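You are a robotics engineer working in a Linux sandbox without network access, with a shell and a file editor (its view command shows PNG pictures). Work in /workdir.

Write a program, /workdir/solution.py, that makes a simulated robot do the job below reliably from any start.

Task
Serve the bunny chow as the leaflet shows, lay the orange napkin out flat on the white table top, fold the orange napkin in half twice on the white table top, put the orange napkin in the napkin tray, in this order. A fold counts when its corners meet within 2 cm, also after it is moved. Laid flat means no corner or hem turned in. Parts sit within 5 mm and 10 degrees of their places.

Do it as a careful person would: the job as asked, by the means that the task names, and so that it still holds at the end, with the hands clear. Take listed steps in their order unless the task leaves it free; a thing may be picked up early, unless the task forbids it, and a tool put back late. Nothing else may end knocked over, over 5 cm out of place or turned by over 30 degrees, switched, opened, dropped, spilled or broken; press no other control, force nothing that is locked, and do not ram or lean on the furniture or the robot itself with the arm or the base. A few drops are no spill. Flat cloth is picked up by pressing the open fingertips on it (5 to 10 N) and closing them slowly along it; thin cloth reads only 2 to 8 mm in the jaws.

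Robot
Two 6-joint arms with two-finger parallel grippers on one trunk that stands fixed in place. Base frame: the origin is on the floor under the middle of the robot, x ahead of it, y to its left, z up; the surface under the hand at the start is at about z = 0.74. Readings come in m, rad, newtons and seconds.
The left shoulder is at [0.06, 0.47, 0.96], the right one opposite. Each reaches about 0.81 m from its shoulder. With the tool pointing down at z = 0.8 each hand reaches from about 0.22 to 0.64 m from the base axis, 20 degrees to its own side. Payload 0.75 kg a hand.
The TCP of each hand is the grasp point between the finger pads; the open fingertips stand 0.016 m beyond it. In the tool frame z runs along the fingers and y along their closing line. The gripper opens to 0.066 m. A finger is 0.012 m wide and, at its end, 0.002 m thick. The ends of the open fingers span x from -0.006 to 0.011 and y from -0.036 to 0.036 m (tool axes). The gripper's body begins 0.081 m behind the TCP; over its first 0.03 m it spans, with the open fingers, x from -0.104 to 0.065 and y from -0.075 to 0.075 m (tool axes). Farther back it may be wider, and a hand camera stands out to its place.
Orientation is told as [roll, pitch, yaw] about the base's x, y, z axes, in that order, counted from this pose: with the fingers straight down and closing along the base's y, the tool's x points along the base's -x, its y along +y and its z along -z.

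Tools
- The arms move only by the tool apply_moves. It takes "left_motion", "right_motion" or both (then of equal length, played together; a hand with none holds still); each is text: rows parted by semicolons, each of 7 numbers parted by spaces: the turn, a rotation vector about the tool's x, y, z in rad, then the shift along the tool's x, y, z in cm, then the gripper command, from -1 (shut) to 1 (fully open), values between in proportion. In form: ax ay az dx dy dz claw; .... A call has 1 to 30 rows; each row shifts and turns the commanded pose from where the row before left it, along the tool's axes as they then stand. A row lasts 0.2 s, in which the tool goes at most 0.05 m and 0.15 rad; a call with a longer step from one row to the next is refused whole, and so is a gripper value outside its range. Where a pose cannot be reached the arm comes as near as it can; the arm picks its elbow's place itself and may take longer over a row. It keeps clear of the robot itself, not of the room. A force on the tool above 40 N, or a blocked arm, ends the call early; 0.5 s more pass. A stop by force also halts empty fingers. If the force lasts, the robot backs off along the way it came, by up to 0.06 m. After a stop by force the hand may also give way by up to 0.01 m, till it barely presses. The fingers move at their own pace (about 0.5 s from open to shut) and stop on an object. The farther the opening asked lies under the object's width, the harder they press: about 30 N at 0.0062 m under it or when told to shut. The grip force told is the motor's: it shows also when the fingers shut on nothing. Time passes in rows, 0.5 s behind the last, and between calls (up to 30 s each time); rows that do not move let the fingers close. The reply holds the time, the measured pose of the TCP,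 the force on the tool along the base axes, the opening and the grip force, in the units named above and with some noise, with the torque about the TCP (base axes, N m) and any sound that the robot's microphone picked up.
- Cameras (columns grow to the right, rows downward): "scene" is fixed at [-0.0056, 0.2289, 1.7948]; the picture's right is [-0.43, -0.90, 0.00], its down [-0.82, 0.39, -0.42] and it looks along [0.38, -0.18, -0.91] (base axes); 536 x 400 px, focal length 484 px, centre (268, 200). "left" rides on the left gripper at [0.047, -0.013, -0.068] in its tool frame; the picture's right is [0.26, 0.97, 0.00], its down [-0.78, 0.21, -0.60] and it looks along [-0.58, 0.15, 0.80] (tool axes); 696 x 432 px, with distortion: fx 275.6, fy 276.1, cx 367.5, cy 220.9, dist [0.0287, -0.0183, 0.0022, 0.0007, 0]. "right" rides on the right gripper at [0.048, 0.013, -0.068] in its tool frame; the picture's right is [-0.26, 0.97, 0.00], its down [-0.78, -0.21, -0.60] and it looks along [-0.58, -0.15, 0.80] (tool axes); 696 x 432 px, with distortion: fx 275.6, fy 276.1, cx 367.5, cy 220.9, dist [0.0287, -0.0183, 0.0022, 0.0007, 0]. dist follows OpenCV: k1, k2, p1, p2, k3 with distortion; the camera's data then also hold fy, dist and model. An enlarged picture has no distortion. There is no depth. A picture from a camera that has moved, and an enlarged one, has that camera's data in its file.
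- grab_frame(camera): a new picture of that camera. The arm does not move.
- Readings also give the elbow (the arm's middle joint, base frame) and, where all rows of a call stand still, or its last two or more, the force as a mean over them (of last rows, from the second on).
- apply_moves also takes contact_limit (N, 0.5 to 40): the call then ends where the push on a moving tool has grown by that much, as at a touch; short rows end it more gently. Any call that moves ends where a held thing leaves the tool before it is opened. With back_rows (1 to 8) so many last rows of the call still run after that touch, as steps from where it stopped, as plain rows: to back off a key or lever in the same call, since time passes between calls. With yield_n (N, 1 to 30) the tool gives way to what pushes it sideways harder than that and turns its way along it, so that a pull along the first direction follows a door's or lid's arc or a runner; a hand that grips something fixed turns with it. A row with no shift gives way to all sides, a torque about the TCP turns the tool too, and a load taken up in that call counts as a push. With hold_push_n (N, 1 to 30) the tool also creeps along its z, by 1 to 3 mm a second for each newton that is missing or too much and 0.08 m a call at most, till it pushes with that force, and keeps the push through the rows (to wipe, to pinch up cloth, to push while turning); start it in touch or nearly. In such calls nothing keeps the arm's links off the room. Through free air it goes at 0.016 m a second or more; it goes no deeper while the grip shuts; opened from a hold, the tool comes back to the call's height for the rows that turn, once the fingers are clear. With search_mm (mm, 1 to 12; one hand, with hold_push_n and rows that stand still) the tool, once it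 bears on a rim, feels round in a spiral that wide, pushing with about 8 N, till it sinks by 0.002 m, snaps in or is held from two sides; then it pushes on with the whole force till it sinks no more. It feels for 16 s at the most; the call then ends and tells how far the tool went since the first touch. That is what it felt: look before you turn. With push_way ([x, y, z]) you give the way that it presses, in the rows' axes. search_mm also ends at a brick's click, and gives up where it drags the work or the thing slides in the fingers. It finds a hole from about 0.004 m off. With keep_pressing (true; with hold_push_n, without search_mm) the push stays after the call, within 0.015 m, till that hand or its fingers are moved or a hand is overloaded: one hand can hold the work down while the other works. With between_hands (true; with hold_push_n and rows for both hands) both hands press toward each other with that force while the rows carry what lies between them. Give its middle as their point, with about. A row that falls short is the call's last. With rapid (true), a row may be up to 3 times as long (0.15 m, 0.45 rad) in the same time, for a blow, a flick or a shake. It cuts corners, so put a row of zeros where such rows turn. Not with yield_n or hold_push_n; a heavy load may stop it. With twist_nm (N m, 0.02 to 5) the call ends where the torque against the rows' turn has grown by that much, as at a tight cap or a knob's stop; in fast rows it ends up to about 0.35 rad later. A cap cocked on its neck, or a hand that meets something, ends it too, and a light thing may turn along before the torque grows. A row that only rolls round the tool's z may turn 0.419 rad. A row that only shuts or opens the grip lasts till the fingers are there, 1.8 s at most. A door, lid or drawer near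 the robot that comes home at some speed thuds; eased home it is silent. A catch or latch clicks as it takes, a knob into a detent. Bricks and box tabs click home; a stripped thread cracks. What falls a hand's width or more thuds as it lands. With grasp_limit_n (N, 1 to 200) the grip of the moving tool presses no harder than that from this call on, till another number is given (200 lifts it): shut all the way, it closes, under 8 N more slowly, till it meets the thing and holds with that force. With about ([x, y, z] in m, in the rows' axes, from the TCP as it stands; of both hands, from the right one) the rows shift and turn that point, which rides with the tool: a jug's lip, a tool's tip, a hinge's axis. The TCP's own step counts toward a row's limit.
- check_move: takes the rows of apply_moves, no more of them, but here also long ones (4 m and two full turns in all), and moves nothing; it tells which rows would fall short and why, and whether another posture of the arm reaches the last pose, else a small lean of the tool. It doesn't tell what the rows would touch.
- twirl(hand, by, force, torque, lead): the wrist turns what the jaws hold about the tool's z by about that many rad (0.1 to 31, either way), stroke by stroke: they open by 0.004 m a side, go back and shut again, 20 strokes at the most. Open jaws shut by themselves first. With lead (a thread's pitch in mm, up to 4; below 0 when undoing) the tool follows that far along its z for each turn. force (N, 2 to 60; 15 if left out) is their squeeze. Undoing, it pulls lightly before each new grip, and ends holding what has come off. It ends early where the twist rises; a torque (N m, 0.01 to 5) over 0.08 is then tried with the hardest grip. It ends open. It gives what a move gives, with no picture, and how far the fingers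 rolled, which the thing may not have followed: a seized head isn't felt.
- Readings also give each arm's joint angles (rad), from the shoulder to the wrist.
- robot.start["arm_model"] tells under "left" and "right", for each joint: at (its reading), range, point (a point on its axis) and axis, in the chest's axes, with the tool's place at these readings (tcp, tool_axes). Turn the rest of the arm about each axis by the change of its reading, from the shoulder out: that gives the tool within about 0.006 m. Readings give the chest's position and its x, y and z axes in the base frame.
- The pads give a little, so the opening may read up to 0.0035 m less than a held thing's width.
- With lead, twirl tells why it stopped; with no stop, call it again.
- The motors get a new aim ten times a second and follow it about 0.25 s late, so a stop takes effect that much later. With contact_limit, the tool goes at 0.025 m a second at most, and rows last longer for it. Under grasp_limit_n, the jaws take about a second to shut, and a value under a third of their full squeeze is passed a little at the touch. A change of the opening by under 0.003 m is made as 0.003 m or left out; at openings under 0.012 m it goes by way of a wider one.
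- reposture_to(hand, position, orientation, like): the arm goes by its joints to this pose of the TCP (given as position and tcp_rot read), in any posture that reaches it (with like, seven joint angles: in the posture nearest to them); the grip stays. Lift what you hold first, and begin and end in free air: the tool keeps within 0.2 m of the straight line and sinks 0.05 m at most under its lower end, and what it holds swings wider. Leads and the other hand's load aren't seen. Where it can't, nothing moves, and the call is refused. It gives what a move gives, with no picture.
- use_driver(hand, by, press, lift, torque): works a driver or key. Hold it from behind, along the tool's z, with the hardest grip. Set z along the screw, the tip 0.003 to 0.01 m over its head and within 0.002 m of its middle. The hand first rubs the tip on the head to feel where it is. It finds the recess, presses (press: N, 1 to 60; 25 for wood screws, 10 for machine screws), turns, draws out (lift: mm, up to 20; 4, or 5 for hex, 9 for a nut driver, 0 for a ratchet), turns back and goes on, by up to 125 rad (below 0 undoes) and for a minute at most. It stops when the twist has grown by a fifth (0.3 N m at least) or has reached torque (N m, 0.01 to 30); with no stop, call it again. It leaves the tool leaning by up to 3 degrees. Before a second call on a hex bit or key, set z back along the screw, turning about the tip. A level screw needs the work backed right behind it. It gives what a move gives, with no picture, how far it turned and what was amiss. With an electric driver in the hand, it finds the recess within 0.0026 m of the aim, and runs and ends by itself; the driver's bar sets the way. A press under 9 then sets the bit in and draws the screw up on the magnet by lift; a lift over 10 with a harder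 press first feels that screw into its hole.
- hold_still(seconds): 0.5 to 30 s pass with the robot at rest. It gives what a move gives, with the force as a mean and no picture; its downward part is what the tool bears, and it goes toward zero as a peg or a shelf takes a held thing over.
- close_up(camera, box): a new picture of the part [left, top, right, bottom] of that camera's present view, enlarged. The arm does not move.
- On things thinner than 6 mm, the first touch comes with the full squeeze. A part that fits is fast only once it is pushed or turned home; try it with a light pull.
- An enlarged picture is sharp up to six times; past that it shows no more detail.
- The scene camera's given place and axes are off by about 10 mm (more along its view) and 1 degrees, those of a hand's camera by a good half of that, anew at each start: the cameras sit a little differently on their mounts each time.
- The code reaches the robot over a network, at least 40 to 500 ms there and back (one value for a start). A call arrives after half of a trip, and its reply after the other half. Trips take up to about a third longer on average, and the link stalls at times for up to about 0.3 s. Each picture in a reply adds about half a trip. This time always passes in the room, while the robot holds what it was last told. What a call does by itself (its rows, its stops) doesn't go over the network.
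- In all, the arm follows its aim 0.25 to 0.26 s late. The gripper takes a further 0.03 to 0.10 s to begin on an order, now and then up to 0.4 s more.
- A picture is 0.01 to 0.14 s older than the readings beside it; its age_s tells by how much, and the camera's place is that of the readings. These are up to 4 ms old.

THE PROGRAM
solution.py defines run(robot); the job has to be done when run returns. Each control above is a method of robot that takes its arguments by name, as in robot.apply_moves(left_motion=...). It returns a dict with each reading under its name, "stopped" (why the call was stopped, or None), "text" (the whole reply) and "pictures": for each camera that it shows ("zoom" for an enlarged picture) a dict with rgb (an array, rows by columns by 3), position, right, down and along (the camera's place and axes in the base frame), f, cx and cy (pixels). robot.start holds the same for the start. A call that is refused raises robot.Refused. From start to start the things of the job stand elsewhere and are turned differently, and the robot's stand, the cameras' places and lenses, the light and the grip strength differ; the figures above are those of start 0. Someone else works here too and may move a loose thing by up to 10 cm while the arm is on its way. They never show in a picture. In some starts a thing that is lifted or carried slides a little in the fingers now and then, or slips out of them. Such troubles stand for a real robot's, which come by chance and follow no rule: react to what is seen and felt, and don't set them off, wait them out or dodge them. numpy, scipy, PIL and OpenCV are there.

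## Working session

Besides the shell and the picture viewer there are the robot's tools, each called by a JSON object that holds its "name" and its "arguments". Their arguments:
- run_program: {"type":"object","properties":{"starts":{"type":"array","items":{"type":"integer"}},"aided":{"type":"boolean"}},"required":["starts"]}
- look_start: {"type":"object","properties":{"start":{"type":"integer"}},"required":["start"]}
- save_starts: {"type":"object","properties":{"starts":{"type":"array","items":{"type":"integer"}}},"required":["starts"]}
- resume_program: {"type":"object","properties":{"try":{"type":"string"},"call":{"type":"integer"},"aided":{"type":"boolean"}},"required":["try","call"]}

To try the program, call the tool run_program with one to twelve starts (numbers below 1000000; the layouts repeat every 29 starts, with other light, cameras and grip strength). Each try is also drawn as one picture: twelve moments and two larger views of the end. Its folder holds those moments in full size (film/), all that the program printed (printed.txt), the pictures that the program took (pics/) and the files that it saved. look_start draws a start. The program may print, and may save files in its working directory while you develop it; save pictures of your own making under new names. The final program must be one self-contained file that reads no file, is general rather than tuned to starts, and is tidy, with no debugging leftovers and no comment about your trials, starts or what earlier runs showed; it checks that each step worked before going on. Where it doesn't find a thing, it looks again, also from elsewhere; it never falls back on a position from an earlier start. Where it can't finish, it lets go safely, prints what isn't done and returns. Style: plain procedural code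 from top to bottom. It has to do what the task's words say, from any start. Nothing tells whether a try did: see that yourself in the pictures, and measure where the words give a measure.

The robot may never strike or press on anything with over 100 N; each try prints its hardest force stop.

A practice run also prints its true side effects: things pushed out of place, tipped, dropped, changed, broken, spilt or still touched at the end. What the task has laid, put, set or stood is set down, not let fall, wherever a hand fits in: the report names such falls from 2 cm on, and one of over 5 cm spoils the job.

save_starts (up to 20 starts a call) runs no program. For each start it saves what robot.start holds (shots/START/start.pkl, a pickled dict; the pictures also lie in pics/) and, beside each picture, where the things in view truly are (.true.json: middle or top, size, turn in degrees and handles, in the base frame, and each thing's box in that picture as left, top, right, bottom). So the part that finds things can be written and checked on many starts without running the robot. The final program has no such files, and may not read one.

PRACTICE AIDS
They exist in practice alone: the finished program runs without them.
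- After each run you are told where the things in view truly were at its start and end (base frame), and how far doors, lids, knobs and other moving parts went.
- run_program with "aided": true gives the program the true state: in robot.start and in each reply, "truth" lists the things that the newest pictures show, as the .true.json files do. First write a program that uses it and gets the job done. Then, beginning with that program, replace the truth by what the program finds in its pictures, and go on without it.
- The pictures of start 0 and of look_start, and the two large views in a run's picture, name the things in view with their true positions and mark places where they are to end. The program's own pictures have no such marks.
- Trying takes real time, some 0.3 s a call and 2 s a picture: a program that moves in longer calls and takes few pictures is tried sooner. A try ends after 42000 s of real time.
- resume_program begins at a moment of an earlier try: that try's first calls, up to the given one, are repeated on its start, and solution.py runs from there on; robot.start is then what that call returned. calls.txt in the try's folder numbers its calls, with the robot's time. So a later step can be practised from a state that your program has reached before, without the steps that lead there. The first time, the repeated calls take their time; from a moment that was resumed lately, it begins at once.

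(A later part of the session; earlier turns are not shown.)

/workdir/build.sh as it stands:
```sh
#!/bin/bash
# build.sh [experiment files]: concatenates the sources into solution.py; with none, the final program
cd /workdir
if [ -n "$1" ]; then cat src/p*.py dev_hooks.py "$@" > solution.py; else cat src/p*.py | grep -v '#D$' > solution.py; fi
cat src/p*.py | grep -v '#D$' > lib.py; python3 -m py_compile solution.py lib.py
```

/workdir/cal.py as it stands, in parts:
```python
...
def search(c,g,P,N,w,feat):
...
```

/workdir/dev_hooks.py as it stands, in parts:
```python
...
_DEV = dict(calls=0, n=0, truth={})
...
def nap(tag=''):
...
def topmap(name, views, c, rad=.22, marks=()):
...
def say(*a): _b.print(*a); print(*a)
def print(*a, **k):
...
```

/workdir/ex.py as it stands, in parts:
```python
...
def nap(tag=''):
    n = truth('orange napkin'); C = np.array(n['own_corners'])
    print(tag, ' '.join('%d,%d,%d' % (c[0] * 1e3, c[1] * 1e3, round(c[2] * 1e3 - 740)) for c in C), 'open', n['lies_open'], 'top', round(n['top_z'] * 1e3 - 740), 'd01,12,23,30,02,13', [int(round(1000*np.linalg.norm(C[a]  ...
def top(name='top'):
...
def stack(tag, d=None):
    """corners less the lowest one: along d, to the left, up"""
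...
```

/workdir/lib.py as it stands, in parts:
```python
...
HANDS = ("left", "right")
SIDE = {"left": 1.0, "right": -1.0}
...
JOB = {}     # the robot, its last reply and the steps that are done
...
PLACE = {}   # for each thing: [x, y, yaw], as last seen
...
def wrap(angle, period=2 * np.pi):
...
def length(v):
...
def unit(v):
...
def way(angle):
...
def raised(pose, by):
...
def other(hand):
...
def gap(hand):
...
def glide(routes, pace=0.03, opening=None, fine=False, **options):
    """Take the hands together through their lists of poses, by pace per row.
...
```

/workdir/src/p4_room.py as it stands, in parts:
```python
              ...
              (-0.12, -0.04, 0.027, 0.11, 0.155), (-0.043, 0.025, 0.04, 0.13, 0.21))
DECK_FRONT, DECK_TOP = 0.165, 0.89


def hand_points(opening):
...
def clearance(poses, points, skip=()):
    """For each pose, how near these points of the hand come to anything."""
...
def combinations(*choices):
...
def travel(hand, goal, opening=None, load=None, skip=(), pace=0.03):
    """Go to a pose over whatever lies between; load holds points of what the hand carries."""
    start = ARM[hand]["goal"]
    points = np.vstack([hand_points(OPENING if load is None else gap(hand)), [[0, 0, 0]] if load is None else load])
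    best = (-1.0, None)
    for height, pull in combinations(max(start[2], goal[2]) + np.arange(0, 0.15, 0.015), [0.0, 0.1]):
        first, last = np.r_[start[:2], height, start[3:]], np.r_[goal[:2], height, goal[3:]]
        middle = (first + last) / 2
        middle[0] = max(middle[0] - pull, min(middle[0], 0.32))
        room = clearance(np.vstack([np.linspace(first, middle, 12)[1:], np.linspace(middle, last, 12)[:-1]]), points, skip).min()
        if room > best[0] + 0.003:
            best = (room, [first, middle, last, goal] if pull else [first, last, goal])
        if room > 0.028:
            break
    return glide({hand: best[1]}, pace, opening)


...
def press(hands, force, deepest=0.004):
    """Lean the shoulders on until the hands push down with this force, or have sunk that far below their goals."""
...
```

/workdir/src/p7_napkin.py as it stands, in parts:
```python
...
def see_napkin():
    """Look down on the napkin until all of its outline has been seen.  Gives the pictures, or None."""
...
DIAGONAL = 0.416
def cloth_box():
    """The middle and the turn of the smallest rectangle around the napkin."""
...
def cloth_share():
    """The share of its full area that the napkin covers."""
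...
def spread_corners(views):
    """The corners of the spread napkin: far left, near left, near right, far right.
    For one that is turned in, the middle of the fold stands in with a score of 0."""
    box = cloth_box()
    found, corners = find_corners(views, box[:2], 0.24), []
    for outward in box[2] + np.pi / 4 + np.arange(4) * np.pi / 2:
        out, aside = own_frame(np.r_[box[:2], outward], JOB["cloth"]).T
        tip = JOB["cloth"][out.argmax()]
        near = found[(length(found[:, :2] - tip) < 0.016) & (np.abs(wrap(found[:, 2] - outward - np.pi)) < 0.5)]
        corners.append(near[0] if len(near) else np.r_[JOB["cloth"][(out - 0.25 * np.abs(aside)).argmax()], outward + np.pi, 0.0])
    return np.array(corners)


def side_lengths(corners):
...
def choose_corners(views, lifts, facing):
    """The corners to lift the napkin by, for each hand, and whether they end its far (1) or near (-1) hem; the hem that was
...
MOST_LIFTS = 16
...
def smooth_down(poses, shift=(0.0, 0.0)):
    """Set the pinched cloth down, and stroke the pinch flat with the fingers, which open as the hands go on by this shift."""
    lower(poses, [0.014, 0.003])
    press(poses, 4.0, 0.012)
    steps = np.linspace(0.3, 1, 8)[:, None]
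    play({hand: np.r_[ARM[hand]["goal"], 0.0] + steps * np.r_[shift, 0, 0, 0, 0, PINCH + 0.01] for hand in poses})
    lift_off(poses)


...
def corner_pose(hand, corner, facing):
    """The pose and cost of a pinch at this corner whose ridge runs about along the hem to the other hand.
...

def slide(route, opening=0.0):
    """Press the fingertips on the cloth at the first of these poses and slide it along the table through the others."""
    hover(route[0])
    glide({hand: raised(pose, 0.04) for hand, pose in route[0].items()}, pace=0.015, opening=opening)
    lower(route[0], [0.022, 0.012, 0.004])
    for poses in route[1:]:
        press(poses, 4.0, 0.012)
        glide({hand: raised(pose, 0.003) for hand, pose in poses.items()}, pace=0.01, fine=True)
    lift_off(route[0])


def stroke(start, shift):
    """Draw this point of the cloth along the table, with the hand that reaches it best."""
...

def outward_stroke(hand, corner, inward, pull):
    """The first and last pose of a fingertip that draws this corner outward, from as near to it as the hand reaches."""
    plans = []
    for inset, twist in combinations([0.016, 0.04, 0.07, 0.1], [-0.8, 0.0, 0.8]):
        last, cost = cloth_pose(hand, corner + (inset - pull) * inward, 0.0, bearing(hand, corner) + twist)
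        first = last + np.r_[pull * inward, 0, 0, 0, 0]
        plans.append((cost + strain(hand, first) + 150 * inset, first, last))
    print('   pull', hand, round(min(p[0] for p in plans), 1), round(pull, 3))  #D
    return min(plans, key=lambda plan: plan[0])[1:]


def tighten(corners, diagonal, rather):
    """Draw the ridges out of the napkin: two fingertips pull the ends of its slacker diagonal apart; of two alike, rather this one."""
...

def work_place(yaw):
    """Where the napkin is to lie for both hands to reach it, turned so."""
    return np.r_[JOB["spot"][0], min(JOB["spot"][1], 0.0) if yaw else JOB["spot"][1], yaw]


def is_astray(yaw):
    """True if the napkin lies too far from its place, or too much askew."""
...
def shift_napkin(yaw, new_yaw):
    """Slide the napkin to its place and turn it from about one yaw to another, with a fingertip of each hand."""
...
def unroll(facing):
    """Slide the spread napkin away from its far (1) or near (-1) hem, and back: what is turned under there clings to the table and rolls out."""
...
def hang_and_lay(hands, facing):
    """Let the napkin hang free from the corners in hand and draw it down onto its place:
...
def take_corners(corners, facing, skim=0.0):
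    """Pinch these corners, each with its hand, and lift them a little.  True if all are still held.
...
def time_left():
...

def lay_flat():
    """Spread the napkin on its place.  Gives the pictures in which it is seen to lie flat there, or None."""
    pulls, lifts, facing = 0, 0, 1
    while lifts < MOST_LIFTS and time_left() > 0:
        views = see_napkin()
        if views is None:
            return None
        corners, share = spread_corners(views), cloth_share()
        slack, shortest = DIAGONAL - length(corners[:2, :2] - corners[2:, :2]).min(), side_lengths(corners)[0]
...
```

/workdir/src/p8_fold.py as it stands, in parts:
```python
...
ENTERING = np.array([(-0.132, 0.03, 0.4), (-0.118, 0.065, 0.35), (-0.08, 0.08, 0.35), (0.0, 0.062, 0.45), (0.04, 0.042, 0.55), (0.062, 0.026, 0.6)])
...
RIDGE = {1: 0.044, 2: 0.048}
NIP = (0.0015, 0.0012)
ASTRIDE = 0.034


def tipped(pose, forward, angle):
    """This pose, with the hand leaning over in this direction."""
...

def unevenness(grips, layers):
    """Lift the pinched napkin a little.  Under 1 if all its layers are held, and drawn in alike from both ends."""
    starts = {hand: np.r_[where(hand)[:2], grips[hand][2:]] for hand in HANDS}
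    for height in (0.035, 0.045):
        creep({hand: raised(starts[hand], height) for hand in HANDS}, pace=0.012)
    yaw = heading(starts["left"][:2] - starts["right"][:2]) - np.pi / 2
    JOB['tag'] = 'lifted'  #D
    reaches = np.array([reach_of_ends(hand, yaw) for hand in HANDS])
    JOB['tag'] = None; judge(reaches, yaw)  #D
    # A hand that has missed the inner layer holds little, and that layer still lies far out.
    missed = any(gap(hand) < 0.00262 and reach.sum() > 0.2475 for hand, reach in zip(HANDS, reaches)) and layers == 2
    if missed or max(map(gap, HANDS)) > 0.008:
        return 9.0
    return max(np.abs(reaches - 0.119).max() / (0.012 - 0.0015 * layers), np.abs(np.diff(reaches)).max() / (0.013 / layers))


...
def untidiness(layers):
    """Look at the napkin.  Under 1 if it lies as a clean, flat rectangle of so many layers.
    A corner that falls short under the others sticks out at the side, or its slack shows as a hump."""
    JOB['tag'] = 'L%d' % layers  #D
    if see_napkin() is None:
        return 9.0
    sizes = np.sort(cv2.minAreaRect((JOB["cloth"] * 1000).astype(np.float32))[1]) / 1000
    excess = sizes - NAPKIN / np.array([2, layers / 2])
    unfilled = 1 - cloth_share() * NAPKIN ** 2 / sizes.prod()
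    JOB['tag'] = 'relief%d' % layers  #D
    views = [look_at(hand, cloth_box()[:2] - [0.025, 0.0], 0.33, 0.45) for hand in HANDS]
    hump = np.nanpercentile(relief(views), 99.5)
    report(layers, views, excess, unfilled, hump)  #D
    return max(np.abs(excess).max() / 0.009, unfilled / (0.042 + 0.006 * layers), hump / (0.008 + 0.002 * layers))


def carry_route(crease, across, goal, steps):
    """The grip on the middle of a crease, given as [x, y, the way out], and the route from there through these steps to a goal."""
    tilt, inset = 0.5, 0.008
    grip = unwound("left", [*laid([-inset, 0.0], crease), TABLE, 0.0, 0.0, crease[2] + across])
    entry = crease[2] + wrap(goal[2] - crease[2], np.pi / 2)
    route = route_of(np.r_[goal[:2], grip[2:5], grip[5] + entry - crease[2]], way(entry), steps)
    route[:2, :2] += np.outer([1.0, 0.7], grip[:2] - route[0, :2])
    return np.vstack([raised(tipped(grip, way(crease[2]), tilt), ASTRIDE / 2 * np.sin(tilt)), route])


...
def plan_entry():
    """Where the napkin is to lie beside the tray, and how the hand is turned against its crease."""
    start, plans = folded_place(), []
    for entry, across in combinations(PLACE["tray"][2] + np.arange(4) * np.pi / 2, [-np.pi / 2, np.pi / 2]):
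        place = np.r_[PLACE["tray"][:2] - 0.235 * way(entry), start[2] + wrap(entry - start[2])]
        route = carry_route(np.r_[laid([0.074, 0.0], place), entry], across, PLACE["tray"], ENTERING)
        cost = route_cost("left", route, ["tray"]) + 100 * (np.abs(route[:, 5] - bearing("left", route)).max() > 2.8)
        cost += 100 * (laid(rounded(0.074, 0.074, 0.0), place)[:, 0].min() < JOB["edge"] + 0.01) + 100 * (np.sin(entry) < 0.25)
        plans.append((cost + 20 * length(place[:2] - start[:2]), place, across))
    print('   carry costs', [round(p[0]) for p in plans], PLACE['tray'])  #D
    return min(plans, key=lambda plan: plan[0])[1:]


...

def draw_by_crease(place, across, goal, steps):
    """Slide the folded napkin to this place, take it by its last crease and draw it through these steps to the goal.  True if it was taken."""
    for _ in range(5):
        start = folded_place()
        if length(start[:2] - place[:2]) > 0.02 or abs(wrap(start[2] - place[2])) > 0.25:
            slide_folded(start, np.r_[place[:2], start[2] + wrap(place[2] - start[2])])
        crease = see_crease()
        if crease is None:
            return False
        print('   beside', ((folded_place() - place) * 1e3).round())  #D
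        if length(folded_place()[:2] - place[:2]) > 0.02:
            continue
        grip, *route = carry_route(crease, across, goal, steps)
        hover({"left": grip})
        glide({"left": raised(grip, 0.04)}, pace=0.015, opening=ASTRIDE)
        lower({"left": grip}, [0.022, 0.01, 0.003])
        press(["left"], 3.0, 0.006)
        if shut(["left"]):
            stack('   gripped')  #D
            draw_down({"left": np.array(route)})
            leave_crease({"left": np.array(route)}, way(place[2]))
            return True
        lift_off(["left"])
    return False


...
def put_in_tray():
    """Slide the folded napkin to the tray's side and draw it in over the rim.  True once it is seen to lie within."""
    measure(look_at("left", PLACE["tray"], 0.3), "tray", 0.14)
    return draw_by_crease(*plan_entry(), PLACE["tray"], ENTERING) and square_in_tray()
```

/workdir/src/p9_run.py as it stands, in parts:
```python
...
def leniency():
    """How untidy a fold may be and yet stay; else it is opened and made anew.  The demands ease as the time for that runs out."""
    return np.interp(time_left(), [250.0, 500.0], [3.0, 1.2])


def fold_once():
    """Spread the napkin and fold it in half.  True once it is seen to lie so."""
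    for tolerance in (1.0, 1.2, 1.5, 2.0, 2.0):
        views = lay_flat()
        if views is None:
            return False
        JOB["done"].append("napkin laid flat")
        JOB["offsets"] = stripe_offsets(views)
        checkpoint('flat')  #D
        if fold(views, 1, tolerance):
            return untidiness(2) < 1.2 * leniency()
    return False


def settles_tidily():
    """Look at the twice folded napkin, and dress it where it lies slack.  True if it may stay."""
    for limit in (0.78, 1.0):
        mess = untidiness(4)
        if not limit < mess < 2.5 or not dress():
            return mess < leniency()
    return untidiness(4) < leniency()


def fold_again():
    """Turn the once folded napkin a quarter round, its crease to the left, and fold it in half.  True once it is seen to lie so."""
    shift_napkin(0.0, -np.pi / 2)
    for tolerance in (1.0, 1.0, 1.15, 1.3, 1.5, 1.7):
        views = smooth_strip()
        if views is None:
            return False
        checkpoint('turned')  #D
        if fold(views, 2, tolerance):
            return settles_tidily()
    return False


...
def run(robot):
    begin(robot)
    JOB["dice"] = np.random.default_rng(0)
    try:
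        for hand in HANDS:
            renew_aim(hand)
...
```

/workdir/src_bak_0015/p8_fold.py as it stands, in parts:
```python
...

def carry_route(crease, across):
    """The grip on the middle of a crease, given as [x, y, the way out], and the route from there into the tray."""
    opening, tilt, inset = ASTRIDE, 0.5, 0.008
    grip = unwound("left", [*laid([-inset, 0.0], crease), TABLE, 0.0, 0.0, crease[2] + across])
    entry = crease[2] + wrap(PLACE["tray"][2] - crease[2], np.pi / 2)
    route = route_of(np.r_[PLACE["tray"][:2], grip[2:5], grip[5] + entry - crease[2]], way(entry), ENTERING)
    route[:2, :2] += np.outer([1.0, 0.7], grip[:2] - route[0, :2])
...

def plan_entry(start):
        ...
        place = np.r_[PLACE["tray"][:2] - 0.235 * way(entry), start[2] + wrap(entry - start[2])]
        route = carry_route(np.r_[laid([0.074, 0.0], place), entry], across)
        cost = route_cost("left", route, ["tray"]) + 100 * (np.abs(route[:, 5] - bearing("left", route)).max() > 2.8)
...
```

```bash
cd /workdir && cp -r src src_bak_0150 && python3 - <<'E'
import re
def sub(f,a,b,c=1):
    s=open(f).read();assert s.count(a)>=1,(f,a);open(f,'w').write(s.replace(a,b) if c==0 else s.replace(a,b,c))
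def cut(f,name,new=''):
    s=open(f).read();m=re.search(r'^def %s\(.*?(?=^def |^[A-Z_]+ = |\Z)'%name,s,re.S|re.M);assert m,name;open(f,'w').write(s[:m.start()]+new+s[m.end():])
p4,p7,p8,p9='src/p4_room.py','src/p7_napkin.py','src/p8_fold.py','src/p9_run.py'
sub(p4,'DECK_FRONT, DECK_TOP = 0.165, 0.89\n','DECK_FRONT, DECK_TOP = 0.165, 0.89\nSAG = 0.012\n')
sub(p4,"        room = clearance(np.vstack([np.linspace(first, middle, 12)[1:], np.linspace(middle, last, 12)[:-1]]), points, skip).min()\n",
"        route = np.vstack([np.linspace(first, middle, 12)[1:], np.linspace(middle, last, 12)[:-1]])\n        room = clearance(raised(route, -SAG), points, skip).min()\n")
sub(p7,"(np.abs(wrap(found[:, 2] - outward - np.pi)) < 0.5)]","(np.abs(wrap(found[:, 2] - outward - np.pi)) < 0.5) & (found[:, 3] > 0.4)]")
sub(p7,'''def slide(route, opening=0.0):
    """Press the fingertips on the cloth at the first of these poses and slide it along the table through the others."""''',
'''def slide(route, opening=0.0, firm=()):
    """Press the fingertips on the cloth at the first of these poses, those of a firm hand harder, and slide them through the others."""''')
sub(p7,"        press(poses, 4.0, 0.012)\n        glide({hand: raised(pose, 0.003)","        press(poses, 4.0, 0.012)\n        press(firm, 10.0, 0.012)\n        glide({hand: raised(pose, 0.003)")
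sub(p7,'def outward_stroke(hand, corner, inward, pull):','def outward_stroke(hand, corner, inward, pull, nearest=0.016):')
sub(p7,'combinations([0.016, 0.04, 0.07, 0.1]','combinations([nearest, 0.04, 0.07, 0.1]')
sub(p7,'def work_place(yaw):','''def brush_out(corners, nearest):
    """From so near, stroke a fingertip out over the tip that is curled in, while the other hand holds the opposite corner down."""
    worst = corners[:, 3].argmin()
    hand, (tip, opposite) = HANDS[worst // 2], corners[[worst, worst - 2], :2]
    strokes = {hand: outward_stroke(hand, tip, unit(opposite - tip), nearest + 0.02, nearest),
               other(hand): outward_stroke(other(hand), opposite, unit(tip - opposite), 0.003, 0.03)}
    slide([{side: strokes[side][step] for side in HANDS} for step in (0, 1)], 0.006, [other(hand)])


def work_place(yaw):''')
cut(p7,'lay_flat','''def lift_anew(views, lifts, facing, turn_over):
    """Lift the napkin by its corners and lay it down, turned over if so wished; a corner that is hard to reach is only drawn nearer.
    Gives the side on which the hem that was held comes to lie."""
    corners, facing = choose_corners(views, lifts, facing)
    print('   pair', facing, {h: c.round(3) for h, c in corners.items()}, turn_over)  #D
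    cost, hand = max((corner_pose(hand, corner, facing)[1], hand) for hand, corner in corners.items())
    if cost > 3:
        start = corners[hand][:2] + 0.02 * way(corners[hand][2])
        stroke(start, np.clip(JOB["spot"] + [0.05 * facing, SIDE[hand] * 0.12] - start, -0.08, 0.08))
    elif take_corners(corners, facing):
        facing = -facing if turn_over else facing
        hang_and_lay(list(corners), facing)
    return facing


def lay_flat():
    """Spread the napkin on its place.  Gives the pictures in which it is seen to lie flat there, or None.
    The very tip of a corner may stay curled only after it has been brushed from both faces."""
    pulls, brushes, lifts, facing = 0, 0, 0, 1
    while lifts < MOST_LIFTS and time_left() > 0:
        views = see_napkin()
        if views is None:
            return None
        corners, share = spread_corners(views), cloth_share()
        slack, shortest = DIAGONAL - length(corners[:2, :2] - corners[2:, :2]).min(), side_lengths(corners)[0]
        taut, curled = share > 0.935 - 0.004 * pulls and slack < 0.01 + 0.002 * pulls, corners[:, 3].min() == 0
        turned_in = shortest < 0.2855 - 0.002 * max(JOB["brushes"] - 4, 0) or (curled and JOB["brushes"] < 4)
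        nap('LAY share %.3f slack %.0f side %.0f %s' % (share, slack * 1e3, shortest * 1e3, corners[:, 3].round(2))); topmap('lay', views, cloth_box()[:2], marks=corners[:, :2])  #D
        pulls += 1
        if share > 0.75 and pulls < 7 and is_astray(0.0):
            shift_napkin(0.0, 0.0)
        elif taut and not turned_in:
            return views
        elif taut and curled and brushes < 2:
            print('   brush', JOB['reply']['time'])  #D
            brush_out(corners, (0.02, 0.008)[brushes])
            brushes, JOB["brushes"] = brushes + 1, JOB["brushes"] + 1
        elif turned_in and share > 0.83 and pulls == 3 and not brushes:
            unroll(facing)
        elif share > min(0.72 + 0.03 * pulls, 0.88) and pulls < 6 + brushes and not (taut and curled):
            tighten(corners, DIAGONAL, pulls % 2)
        else:
            facing = lift_anew(views, lifts, facing, brushes > 0)
            pulls, brushes, lifts = 0, 0, lifts + 1
    return None
''')
sub(p8,"NIP = (0.0015, 0.0012)","NIP = (0.0015, 0.0014)")
s=open(p8).read();s=re.sub(r'DRESSING = .*\n','',s);open(p8,'w').write(s)
cut(p8,'dress')
sub(p8,'''    # A hand that has missed the inner layer holds little, and that layer still lies far out.
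    missed = any(gap(hand) < 0.00262 and reach.sum() > 0.2475 for hand, reach in zip(HANDS, reaches)) and layers == 2
    if missed or max(map(gap, HANDS)) > 0.008:
''','''    # At the crease, on the left, the inner layer may follow without being held.
    missed = layers == 2 and (holds_one_layer("right") or (holds_one_layer("left") and reaches[0].sum() > 0.2475))
    if missed or max(map(gap, HANDS)) > 0.008:
''')
sub(p8,'def unevenness(','''def holds_one_layer(hand):
    """True if the ridge in this hand is too thin for two layers, allowing for how it is squeezed."""
    return gap(hand) + 2e-5 * min(JOB["reply"][hand + "_grasp_force"], 20) < 0.00262


def unevenness(''')
sub(p8,"    return max(np.abs(excess).max() / 0.009, unfilled / (0.042 + 0.006 * layers), hump / (0.008 + 0.002 * layers))",
       "    return (np.array([np.abs(excess).max(), unfilled, hump]) / TIDY[layers]).max()")
sub(p8,"ASTRIDE = 0.034\n","ASTRIDE = 0.034\n# For two layers and for four: how far a tidy fold may be off its size, what share of its rectangle it may leave bare, and its highest hump.\nTIDY = {2: (0.011, 0.065, 0.0145), 4: (0.0065, 0.054, 0.0135)}\n")
# the napkin is drawn by its crease into the tray alone
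sub(p8,'''def carry_route(crease, across, goal, steps):
    """The grip on the middle of a crease, given as [x, y, the way out], and the route from there through these steps to a goal."""
    tilt, inset = 0.5, 0.008''','''def carry_route(crease, across):
    """The grip on the middle of a crease, given as [x, y, the way out], and the route from there into the tray."""
    tilt, inset, goal = 0.5, 0.008, PLACE["tray"]''')
sub(p8,"way(entry), steps)","way(entry), ENTERING)")
sub(p8,'entry], across, PLACE["tray"], ENTERING)','entry], across)')
sub(p8,'''def draw_by_crease(place, across, goal, steps):
    """Slide the folded napkin to this place, take it by its last crease and draw it through these steps to the goal.  True if it was taken."""''',
'''def draw_by_crease(place, across):
    """Slide the folded napkin to this place, take it by its last crease and draw it into the tray.  True if it was taken."""''')
sub(p8,"carry_route(crease, across, goal, steps)","carry_route(crease, across)")
sub(p8,'draw_by_crease(*plan_entry(), PLACE["tray"], ENTERING)','draw_by_crease(*plan_entry())')
cut(p9,'settles_tidily')
sub(p9,"[250.0, 500.0], [3.0, 1.2])","[200.0, 600.0], [3.0, 1.0])")
sub(p9,"untidiness(2) < 1.2 * leniency()","untidiness(2) < leniency()")
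sub(p9,"return settles_tidily()","return untidiness(4) < leniency()")
sub(p9,"(1.0, 1.0, 1.15, 1.3, 1.5, 1.7)","(1.0, 1.0, 1.0, 1.1, 1.1, 1.2)")
sub(p9,'    JOB["dice"] = np.random.default_rng(0)','    JOB.update(dice=np.random.default_rng(0), brushes=0)')
E
grep -h "CHECK 2" runs/19[0-8]_*/dev.txt | sed 's/CHECK 2 //' | sort -k2 -n | awk 'NR%3==0 || $2>10' | tr -s ' ' | tail -40
cat > solution.py <<'E'
import time
def run(robot):
    print(time.time())
    for i in range(2): robot.hold_still(seconds=8)
    print(time.time())
E
```

```text
true 2 top 9 excess [0. 1.] unfilled 0.039 hump 4
true 3 top 12 excess [-2. -1.] unfilled 0.038 hump 5
true 3 top 9 excess [-1. 0.] unfilled 0.026 hump 4
true 4 top 12 excess [-0. 3.] unfilled 0.043 hump 5
true 4 top 9 excess [-1. 0.] unfilled 0.020 hump 5
true 5 top 10 excess [1. 2.] unfilled 0.050 hump 5
true 5 top 12 excess [-1. 2.] unfilled 0.043 hump 5
true 5 top 8 excess [ 1. -2.] unfilled 0.036 hump 4
true 5 top 9 excess [-1. 1.] unfilled 0.032 hump 5
true 5 top 9 excess [-2. 1.] unfilled 0.034 hump 5
true 6 top 12 excess [-5. 2.] unfilled 0.017 hump 6
true 6 top 7 excess [-1. 0.] unfilled 0.025 hump 5
true 7 top 10 excess [-3. 6.] unfilled 0.037 hump 7
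true 7 top 11 excess [-1. -2.] unfilled 0.027 hump 6
true 7 top 12 excess [1. 1.] unfilled 0.049 hump 4
true 7 top 14 excess [-1. 2.] unfilled 0.060 hump 5
true 7 top 15 excess [-1. 2.] unfilled 0.047 hump 10
true 8 top 12 excess [-0. 2.] unfilled 0.040 hump 5
true 8 top 13 excess [-5. 3.] unfilled 0.046 hump 7
true 9 top 11 excess [-1. 1.] unfilled 0.037 hump 3
true 9 top 13 excess [-1. 2.] unfilled 0.059 hump 9
true 10 top 14 excess [-3. 4.] unfilled 0.046 hump 8
true 11 top 10 excess [-3. 4.] unfilled 0.040 hump 5
true 11 top 13 excess [-1. 4.] unfilled 0.054 hump 7
true 11 top 9 excess [1. 3.] unfilled 0.035 hump 4
true 19 top 12 excess [-0. 3.] unfilled 0.041 hump 7
true 19 top 15 excess [-3. 4.] unfilled 0.063 hump 9
true 21 top 16 excess [-1. 3.] unfilled 0.049 hump 8
true 21 top 16 excess [-1. 3.] unfilled 0.052 hump 12
true 22 top 14 excess [3. 3.] unfilled 0.046 hump 5
true 27 top 17 excess [1. 3.] unfilled 0.049 hump 13
true 28 top 15 excess [-1. 4.] unfilled 0.052 hump 11
true 33 top 16 excess [-3. 0.] unfilled 0.058 hump 10
```

{"name": "run_program", "arguments": {"starts": [0], "aided": true}}

```text
start 0: the program ran to its end; ended at 18 s after 2 calls; force stops 0; side effects: none; picture: runs/199_start0/film.png
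truly, at the start (base frame, m): serving board middle [0.292, -0.208, 0.748], turned -93.0 degrees; curry-filled loaf middle [0.448, -0.098, 0.77], turned 59.0 degrees; bread plug middle [0.383, 0.008, 0.752], turned -14.0 degrees; sambal spoon middle [0.485, -0.198, 0.746], turned -155.0 degrees; carrot sambal dish middle [0.55, -0.083, 0.756], turned 143.0 degrees; chutney dish middle [0.382, -0.402, 0.756], turned -6.0 degrees; raita dish middle [0.277, -0.375, 0.756], turned -136.0 degrees; orange napkin middle [0.471, 0.186, 0.759], its own corners [[0.447, 0.205, 0.741], [0.422, 0.133, 0.749], [0.506, 0.051, 0.741], [0.531, 0.258, 0.743]], 28% lying open; tray top [0.389, 0.428, 0.745], turned -78.0 degrees; napkin tray middle [0.389, 0.428, 0.754], turned -78.0 degrees; leaflet middle [0.715, -0.168, 0.873], turned -92.0 degrees
truly, at the end (base frame, m): serving board middle [0.292, -0.208, 0.748], turned -93.0 degrees; curry-filled loaf middle [0.448, -0.098, 0.77], turned 59.0 degrees; bread plug middle [0.383, 0.008, 0.752], turned -14.0 degrees; sambal spoon middle [0.485, -0.198, 0.746], turned -155.0 degrees; carrot sambal dish middle [0.55, -0.083, 0.756], turned 143.0 degrees; chutney dish middle [0.382, -0.402, 0.756], turned -6.0 degrees; raita dish middle [0.277, -0.375, 0.756], turned -136.0 degrees; orange napkin middle [0.471, 0.186, 0.759], its own corners [[0.447, 0.205, 0.741], [0.422, 0.133, 0.749], [0.506, 0.051, 0.741], [0.531, 0.258, 0.743]], 28% lying open; tray top [0.389, 0.428, 0.745], turned -78.0 degrees; napkin tray middle [0.389, 0.428, 0.754], turned -78.0 degrees; leaflet middle [0.715, -0.168, 0.873], turned -92.0 degrees
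1799027254.4922283
1799027262.1157973
```

{"name": "run_program", "arguments": {"starts": [1], "aided": true}}

```text
start 1: the program ran to its end; ended at 18 s after 2 calls; force stops 0; side effects: none; picture: runs/200_start1/film.png
truly, at the start (base frame, m): serving board middle [0.341, -0.168, 0.748], turned -96.0 degrees; curry-filled loaf middle [0.492, -0.443, 0.77], turned 79.0 degrees; bread plug middle [0.586, 0.037, 0.752], turned -86.0 degrees; sambal spoon middle [0.469, -0.121, 0.746], turned 88.0 degrees; carrot sambal dish middle [0.535, -0.325, 0.756], turned -18.0 degrees; chutney dish middle [0.553, -0.059, 0.756], turned -13.0 degrees; raita dish middle [0.334, -0.352, 0.756], turned 115.0 degrees; orange napkin middle [0.475, 0.188, 0.755], its own corners [[0.447, 0.202, 0.74], [0.418, 0.111, 0.76], [0.496, 0.051, 0.741], [0.566, 0.292, 0.741]], 38% lying open; white table top top [0.556, 0.04, 0.74], turned -90.0 degrees; tray top [0.38, 0.401, 0.745], turned -88.0 degrees; leaflet middle [0.769, -0.151, 0.873], turned -91.0 degrees; napkin tray middle [0.38, 0.401, 0.754], turned -88.0 degrees
truly, at the end (base frame, m): serving board middle [0.341, -0.168, 0.748], turned -96.0 degrees; curry-filled loaf middle [0.492, -0.443, 0.77], turned 79.0 degrees; bread plug middle [0.586, 0.037, 0.752], turned -86.0 degrees; sambal spoon middle [0.469, -0.121, 0.746], turned 88.0 degrees; carrot sambal dish middle [0.535, -0.325, 0.756], turned -18.0 degrees; chutney dish middle [0.553, -0.059, 0.756], turned -13.0 degrees; raita dish middle [0.334, -0.352, 0.756], turned 115.0 degrees; orange napkin middle [0.475, 0.188, 0.755], its own corners [[0.447, 0.202, 0.74], [0.418, 0.111, 0.76], [0.496, 0.051, 0.741], [0.566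, 0.292, 0.741]], 38% lying open; white table top top [0.556, 0.04, 0.74], turned -90.0 degrees; tray top [0.38, 0.401, 0.745], turned -88.0 degrees; leaflet middle [0.769, -0.151, 0.873], turned -91.0 degrees; napkin tray middle [0.38, 0.401, 0.754], turned -88.0 degrees
1799027278.8462026
1799027286.8225486
```

```bash
cd /workdir && for f in $(grep -lE "CHECK 2 true (19|[2-9][0-9])" runs/19[0-8]_*/dev.txt); do echo $f; grep -E -B1 "checkpoint flat|CHECK 2" $f | grep -E "^LAY|CHECK" | sed -e 's/[-0-9]*,[-0-9]*,\([-0-9]*\)/\1/g' -e "s/d01,12,23,30,02,13//" | tr -s ' '; done
cat > e84.py <<'E'
_srv=serve
def serve(name):
    r=_srv(name)
    if not r: say('SERVE FAILED',name)
    return r or name=='spoon'
_ease=ease_down
def ease_down(routes):
    _ease(routes);stack('   laid %s'%[round(gap(h)*1e4) for h in HANDS])
TIME_ALLOWED=1050.
def leniency(): return 1.0
_ss=smooth_strip
def smooth_strip(): return _ss() if time_left()>60 else None
_of=open_fold
def open_fold():
    global TIME_ALLOWED
    if time_left()>150: _of()
    else: TIME_ALLOWED=0
def put_in_tray(): return False
_sb=slide_board
def slide_board(t): return _sb(t) if 'room' not in _DEV['cks'] else False
def clear_hands(): pass
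E
./build.sh ex.py e70.py e84.py && python3 undef.py solution.py
```

```text
runs/190_start100/dev.txt
LAY share 0.947 slack 9 [0.79 0.92 0.95 0.73] 1 1 2 2 open 0.98 top 6 d2302,13 [291, 287, 296, 291, 417, 407]
CHECK 2 true 5 top 7 excess [-1. 4.] unfilled 0.038 hump 3
LAY share 0.937 slack 7 [0.84 0.91 0.89 0.73] 1 3 2 1 open 0.96 top 10 d2302,13 [295, 291, 283, 289, 412, 407]
CHECK 2 true 19 top 15 excess [-3. 4.] unfilled 0.063 hump 9
LAY share 0.939 slack 11 [0.84 0.7 0.72 0.48] 1 7 1 1 open 0.96 top 14 d2302,13 [289, 280, 294, 283, 405, 405]
CHECK 2 true 9 top 13 excess [-1. 2.] unfilled 0.059 hump 9
LAY share 0.941 slack 7 [0.78 0.94 0.91 0.6 ] 1 5 1 1 open 0.95 top 9 d2302,13 [294, 291, 285, 293, 416, 407]
CHECK 2 true 11 top 10 excess [-3. 4.] unfilled 0.040 hump 5
runs/190_start115/dev.txt
LAY share 0.946 slack 5 [0.88 0.95 0.96 0.74] 1 1 4 1 open 0.98 top 11 d2302,13 [293, 291, 293, 291, 412, 414]
CHECK 2 true 4 top 9 excess [-1. 0.] unfilled 0.030 hump 5
LAY share 0.944 slack 7 [0.83 0.92 0.98 0.84] 1 1 8 1 open 0.97 top 13 d2302,13 [293, 291, 286, 293, 409, 413]
LAY share 0.946 slack 7 [0.82 0.98 0.9 0.79] 1 1 2 1 open 0.98 top 9 d2302,13 [293, 291, 293, 294, 420, 408]
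CHECK 2 true 11 top 13 excess [-1. 4.] unfilled 0.054 hump 7
LAY share 0.929 slack 17 [0.77 0.73 0.94 0.86] 1 1 10 1 open 0.96 top 14 d2302,13 [293, 294, 273, 277, 410, 393]
LAY share 0.924 slack 17 [0.73 0.78 0.99 0.76] 1 1 10 1 open 0.96 top 13 d2302,13 [292, 295, 274, 276, 410, 394]
LAY share 0.924 slack 17 [0.75 0.69 0.9 0.79] 1 1 10 1 open 0.95 top 13 d2302,13 [289, 293, 274, 277, 407, 394]
CHECK 2 true 21 top 16 excess [-1. 3.] unfilled 0.052 hump 12
runs/190_start91/dev.txt
LAY share 0.967 slack 13 [0.62 0.55 0.88 0.67] 1 1 7 1 open 1.0 top 14 d2302,13 [272, 296, 292, 286, 395, 415]
CHECK 2 true 4 top 12 excess [-0. 3.] unfilled 0.043 hump 5
LAY share 0.939 slack 9 [0.81 0.92 0.64 0.48] 12 10 7 1 open 0.96 top 14 d2302,13 [274, 277, 291, 288, 412, 387]
CHECK 2 true 21 top 16 excess [-1. 3.] unfilled 0.049 hump 8
LAY share 0.937 slack 9 [0.86 0.92 0.62 0.76] 5 2 1 3 open 0.96 top 10 d2302,13 [280, 292, 292, 295, 409, 410]
CHECK 2 true 7 top 15 excess [-1. 2.] unfilled 0.047 hump 10
runs/190_start96/dev.txt
LAY share 0.948 slack 7 [0.9 0.92 0.99 0.53] 1 1 3 1 open 0.98 top 13 d2302,13 [292, 288, 293, 291, 407, 417]
CHECK 2 true 8 top 12 excess [-4. 4.] unfilled 0.046 hump 6
LAY share 0.955 slack 13 [0.76 0.83 0.32 0.65] 1 8 4 14 open 0.98 top 14 d2302,13 [293, 281, 273, 281, 408, 389]
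CHECK 2 true 19 top 12 excess [-0. 3.] unfilled 0.041 hump 7
LAY share 0.936 slack 13 [0.88 0.96 0.32 0.57] 1 10 4 11 open 0.96 top 12 d2302,13 [291, 287, 272, 271, 408, 385]
CHECK 2 true 22 top 14 excess [3. 3.] unfilled 0.046 hump 5
runs/193_start96/dev.txt
CHECK 2 true 33 top 16 excess [-3. 0.] unfilled 0.058 hump 10
runs/195_start120/dev.txt
CHECK 2 true 27 top 17 excess [1. 3.] unfilled 0.049 hump 13
runs/196_start117/dev.txt
LAY share 0.948 slack 5 [0.82 0.97 0.95 0.69] 2 1 4 1 open 0.97 top 16 d2302,13 [293, 286, 291, 294, 410, 413]
CHECK 2 true 28 top 15 excess [-1. 4.] unfilled 0.052 hump 11
undefined []
```

```bash
cd /workdir && sed -i 's/TIDY = {2: (0.011, 0.065, 0.0145)/TIDY = {2: (0.011, 0.062, 0.0095)/' src/p8_fold.py && ./build.sh ex.py e70.py e84.py && python3 undef.py solution.py
```

```text
undefined []
```

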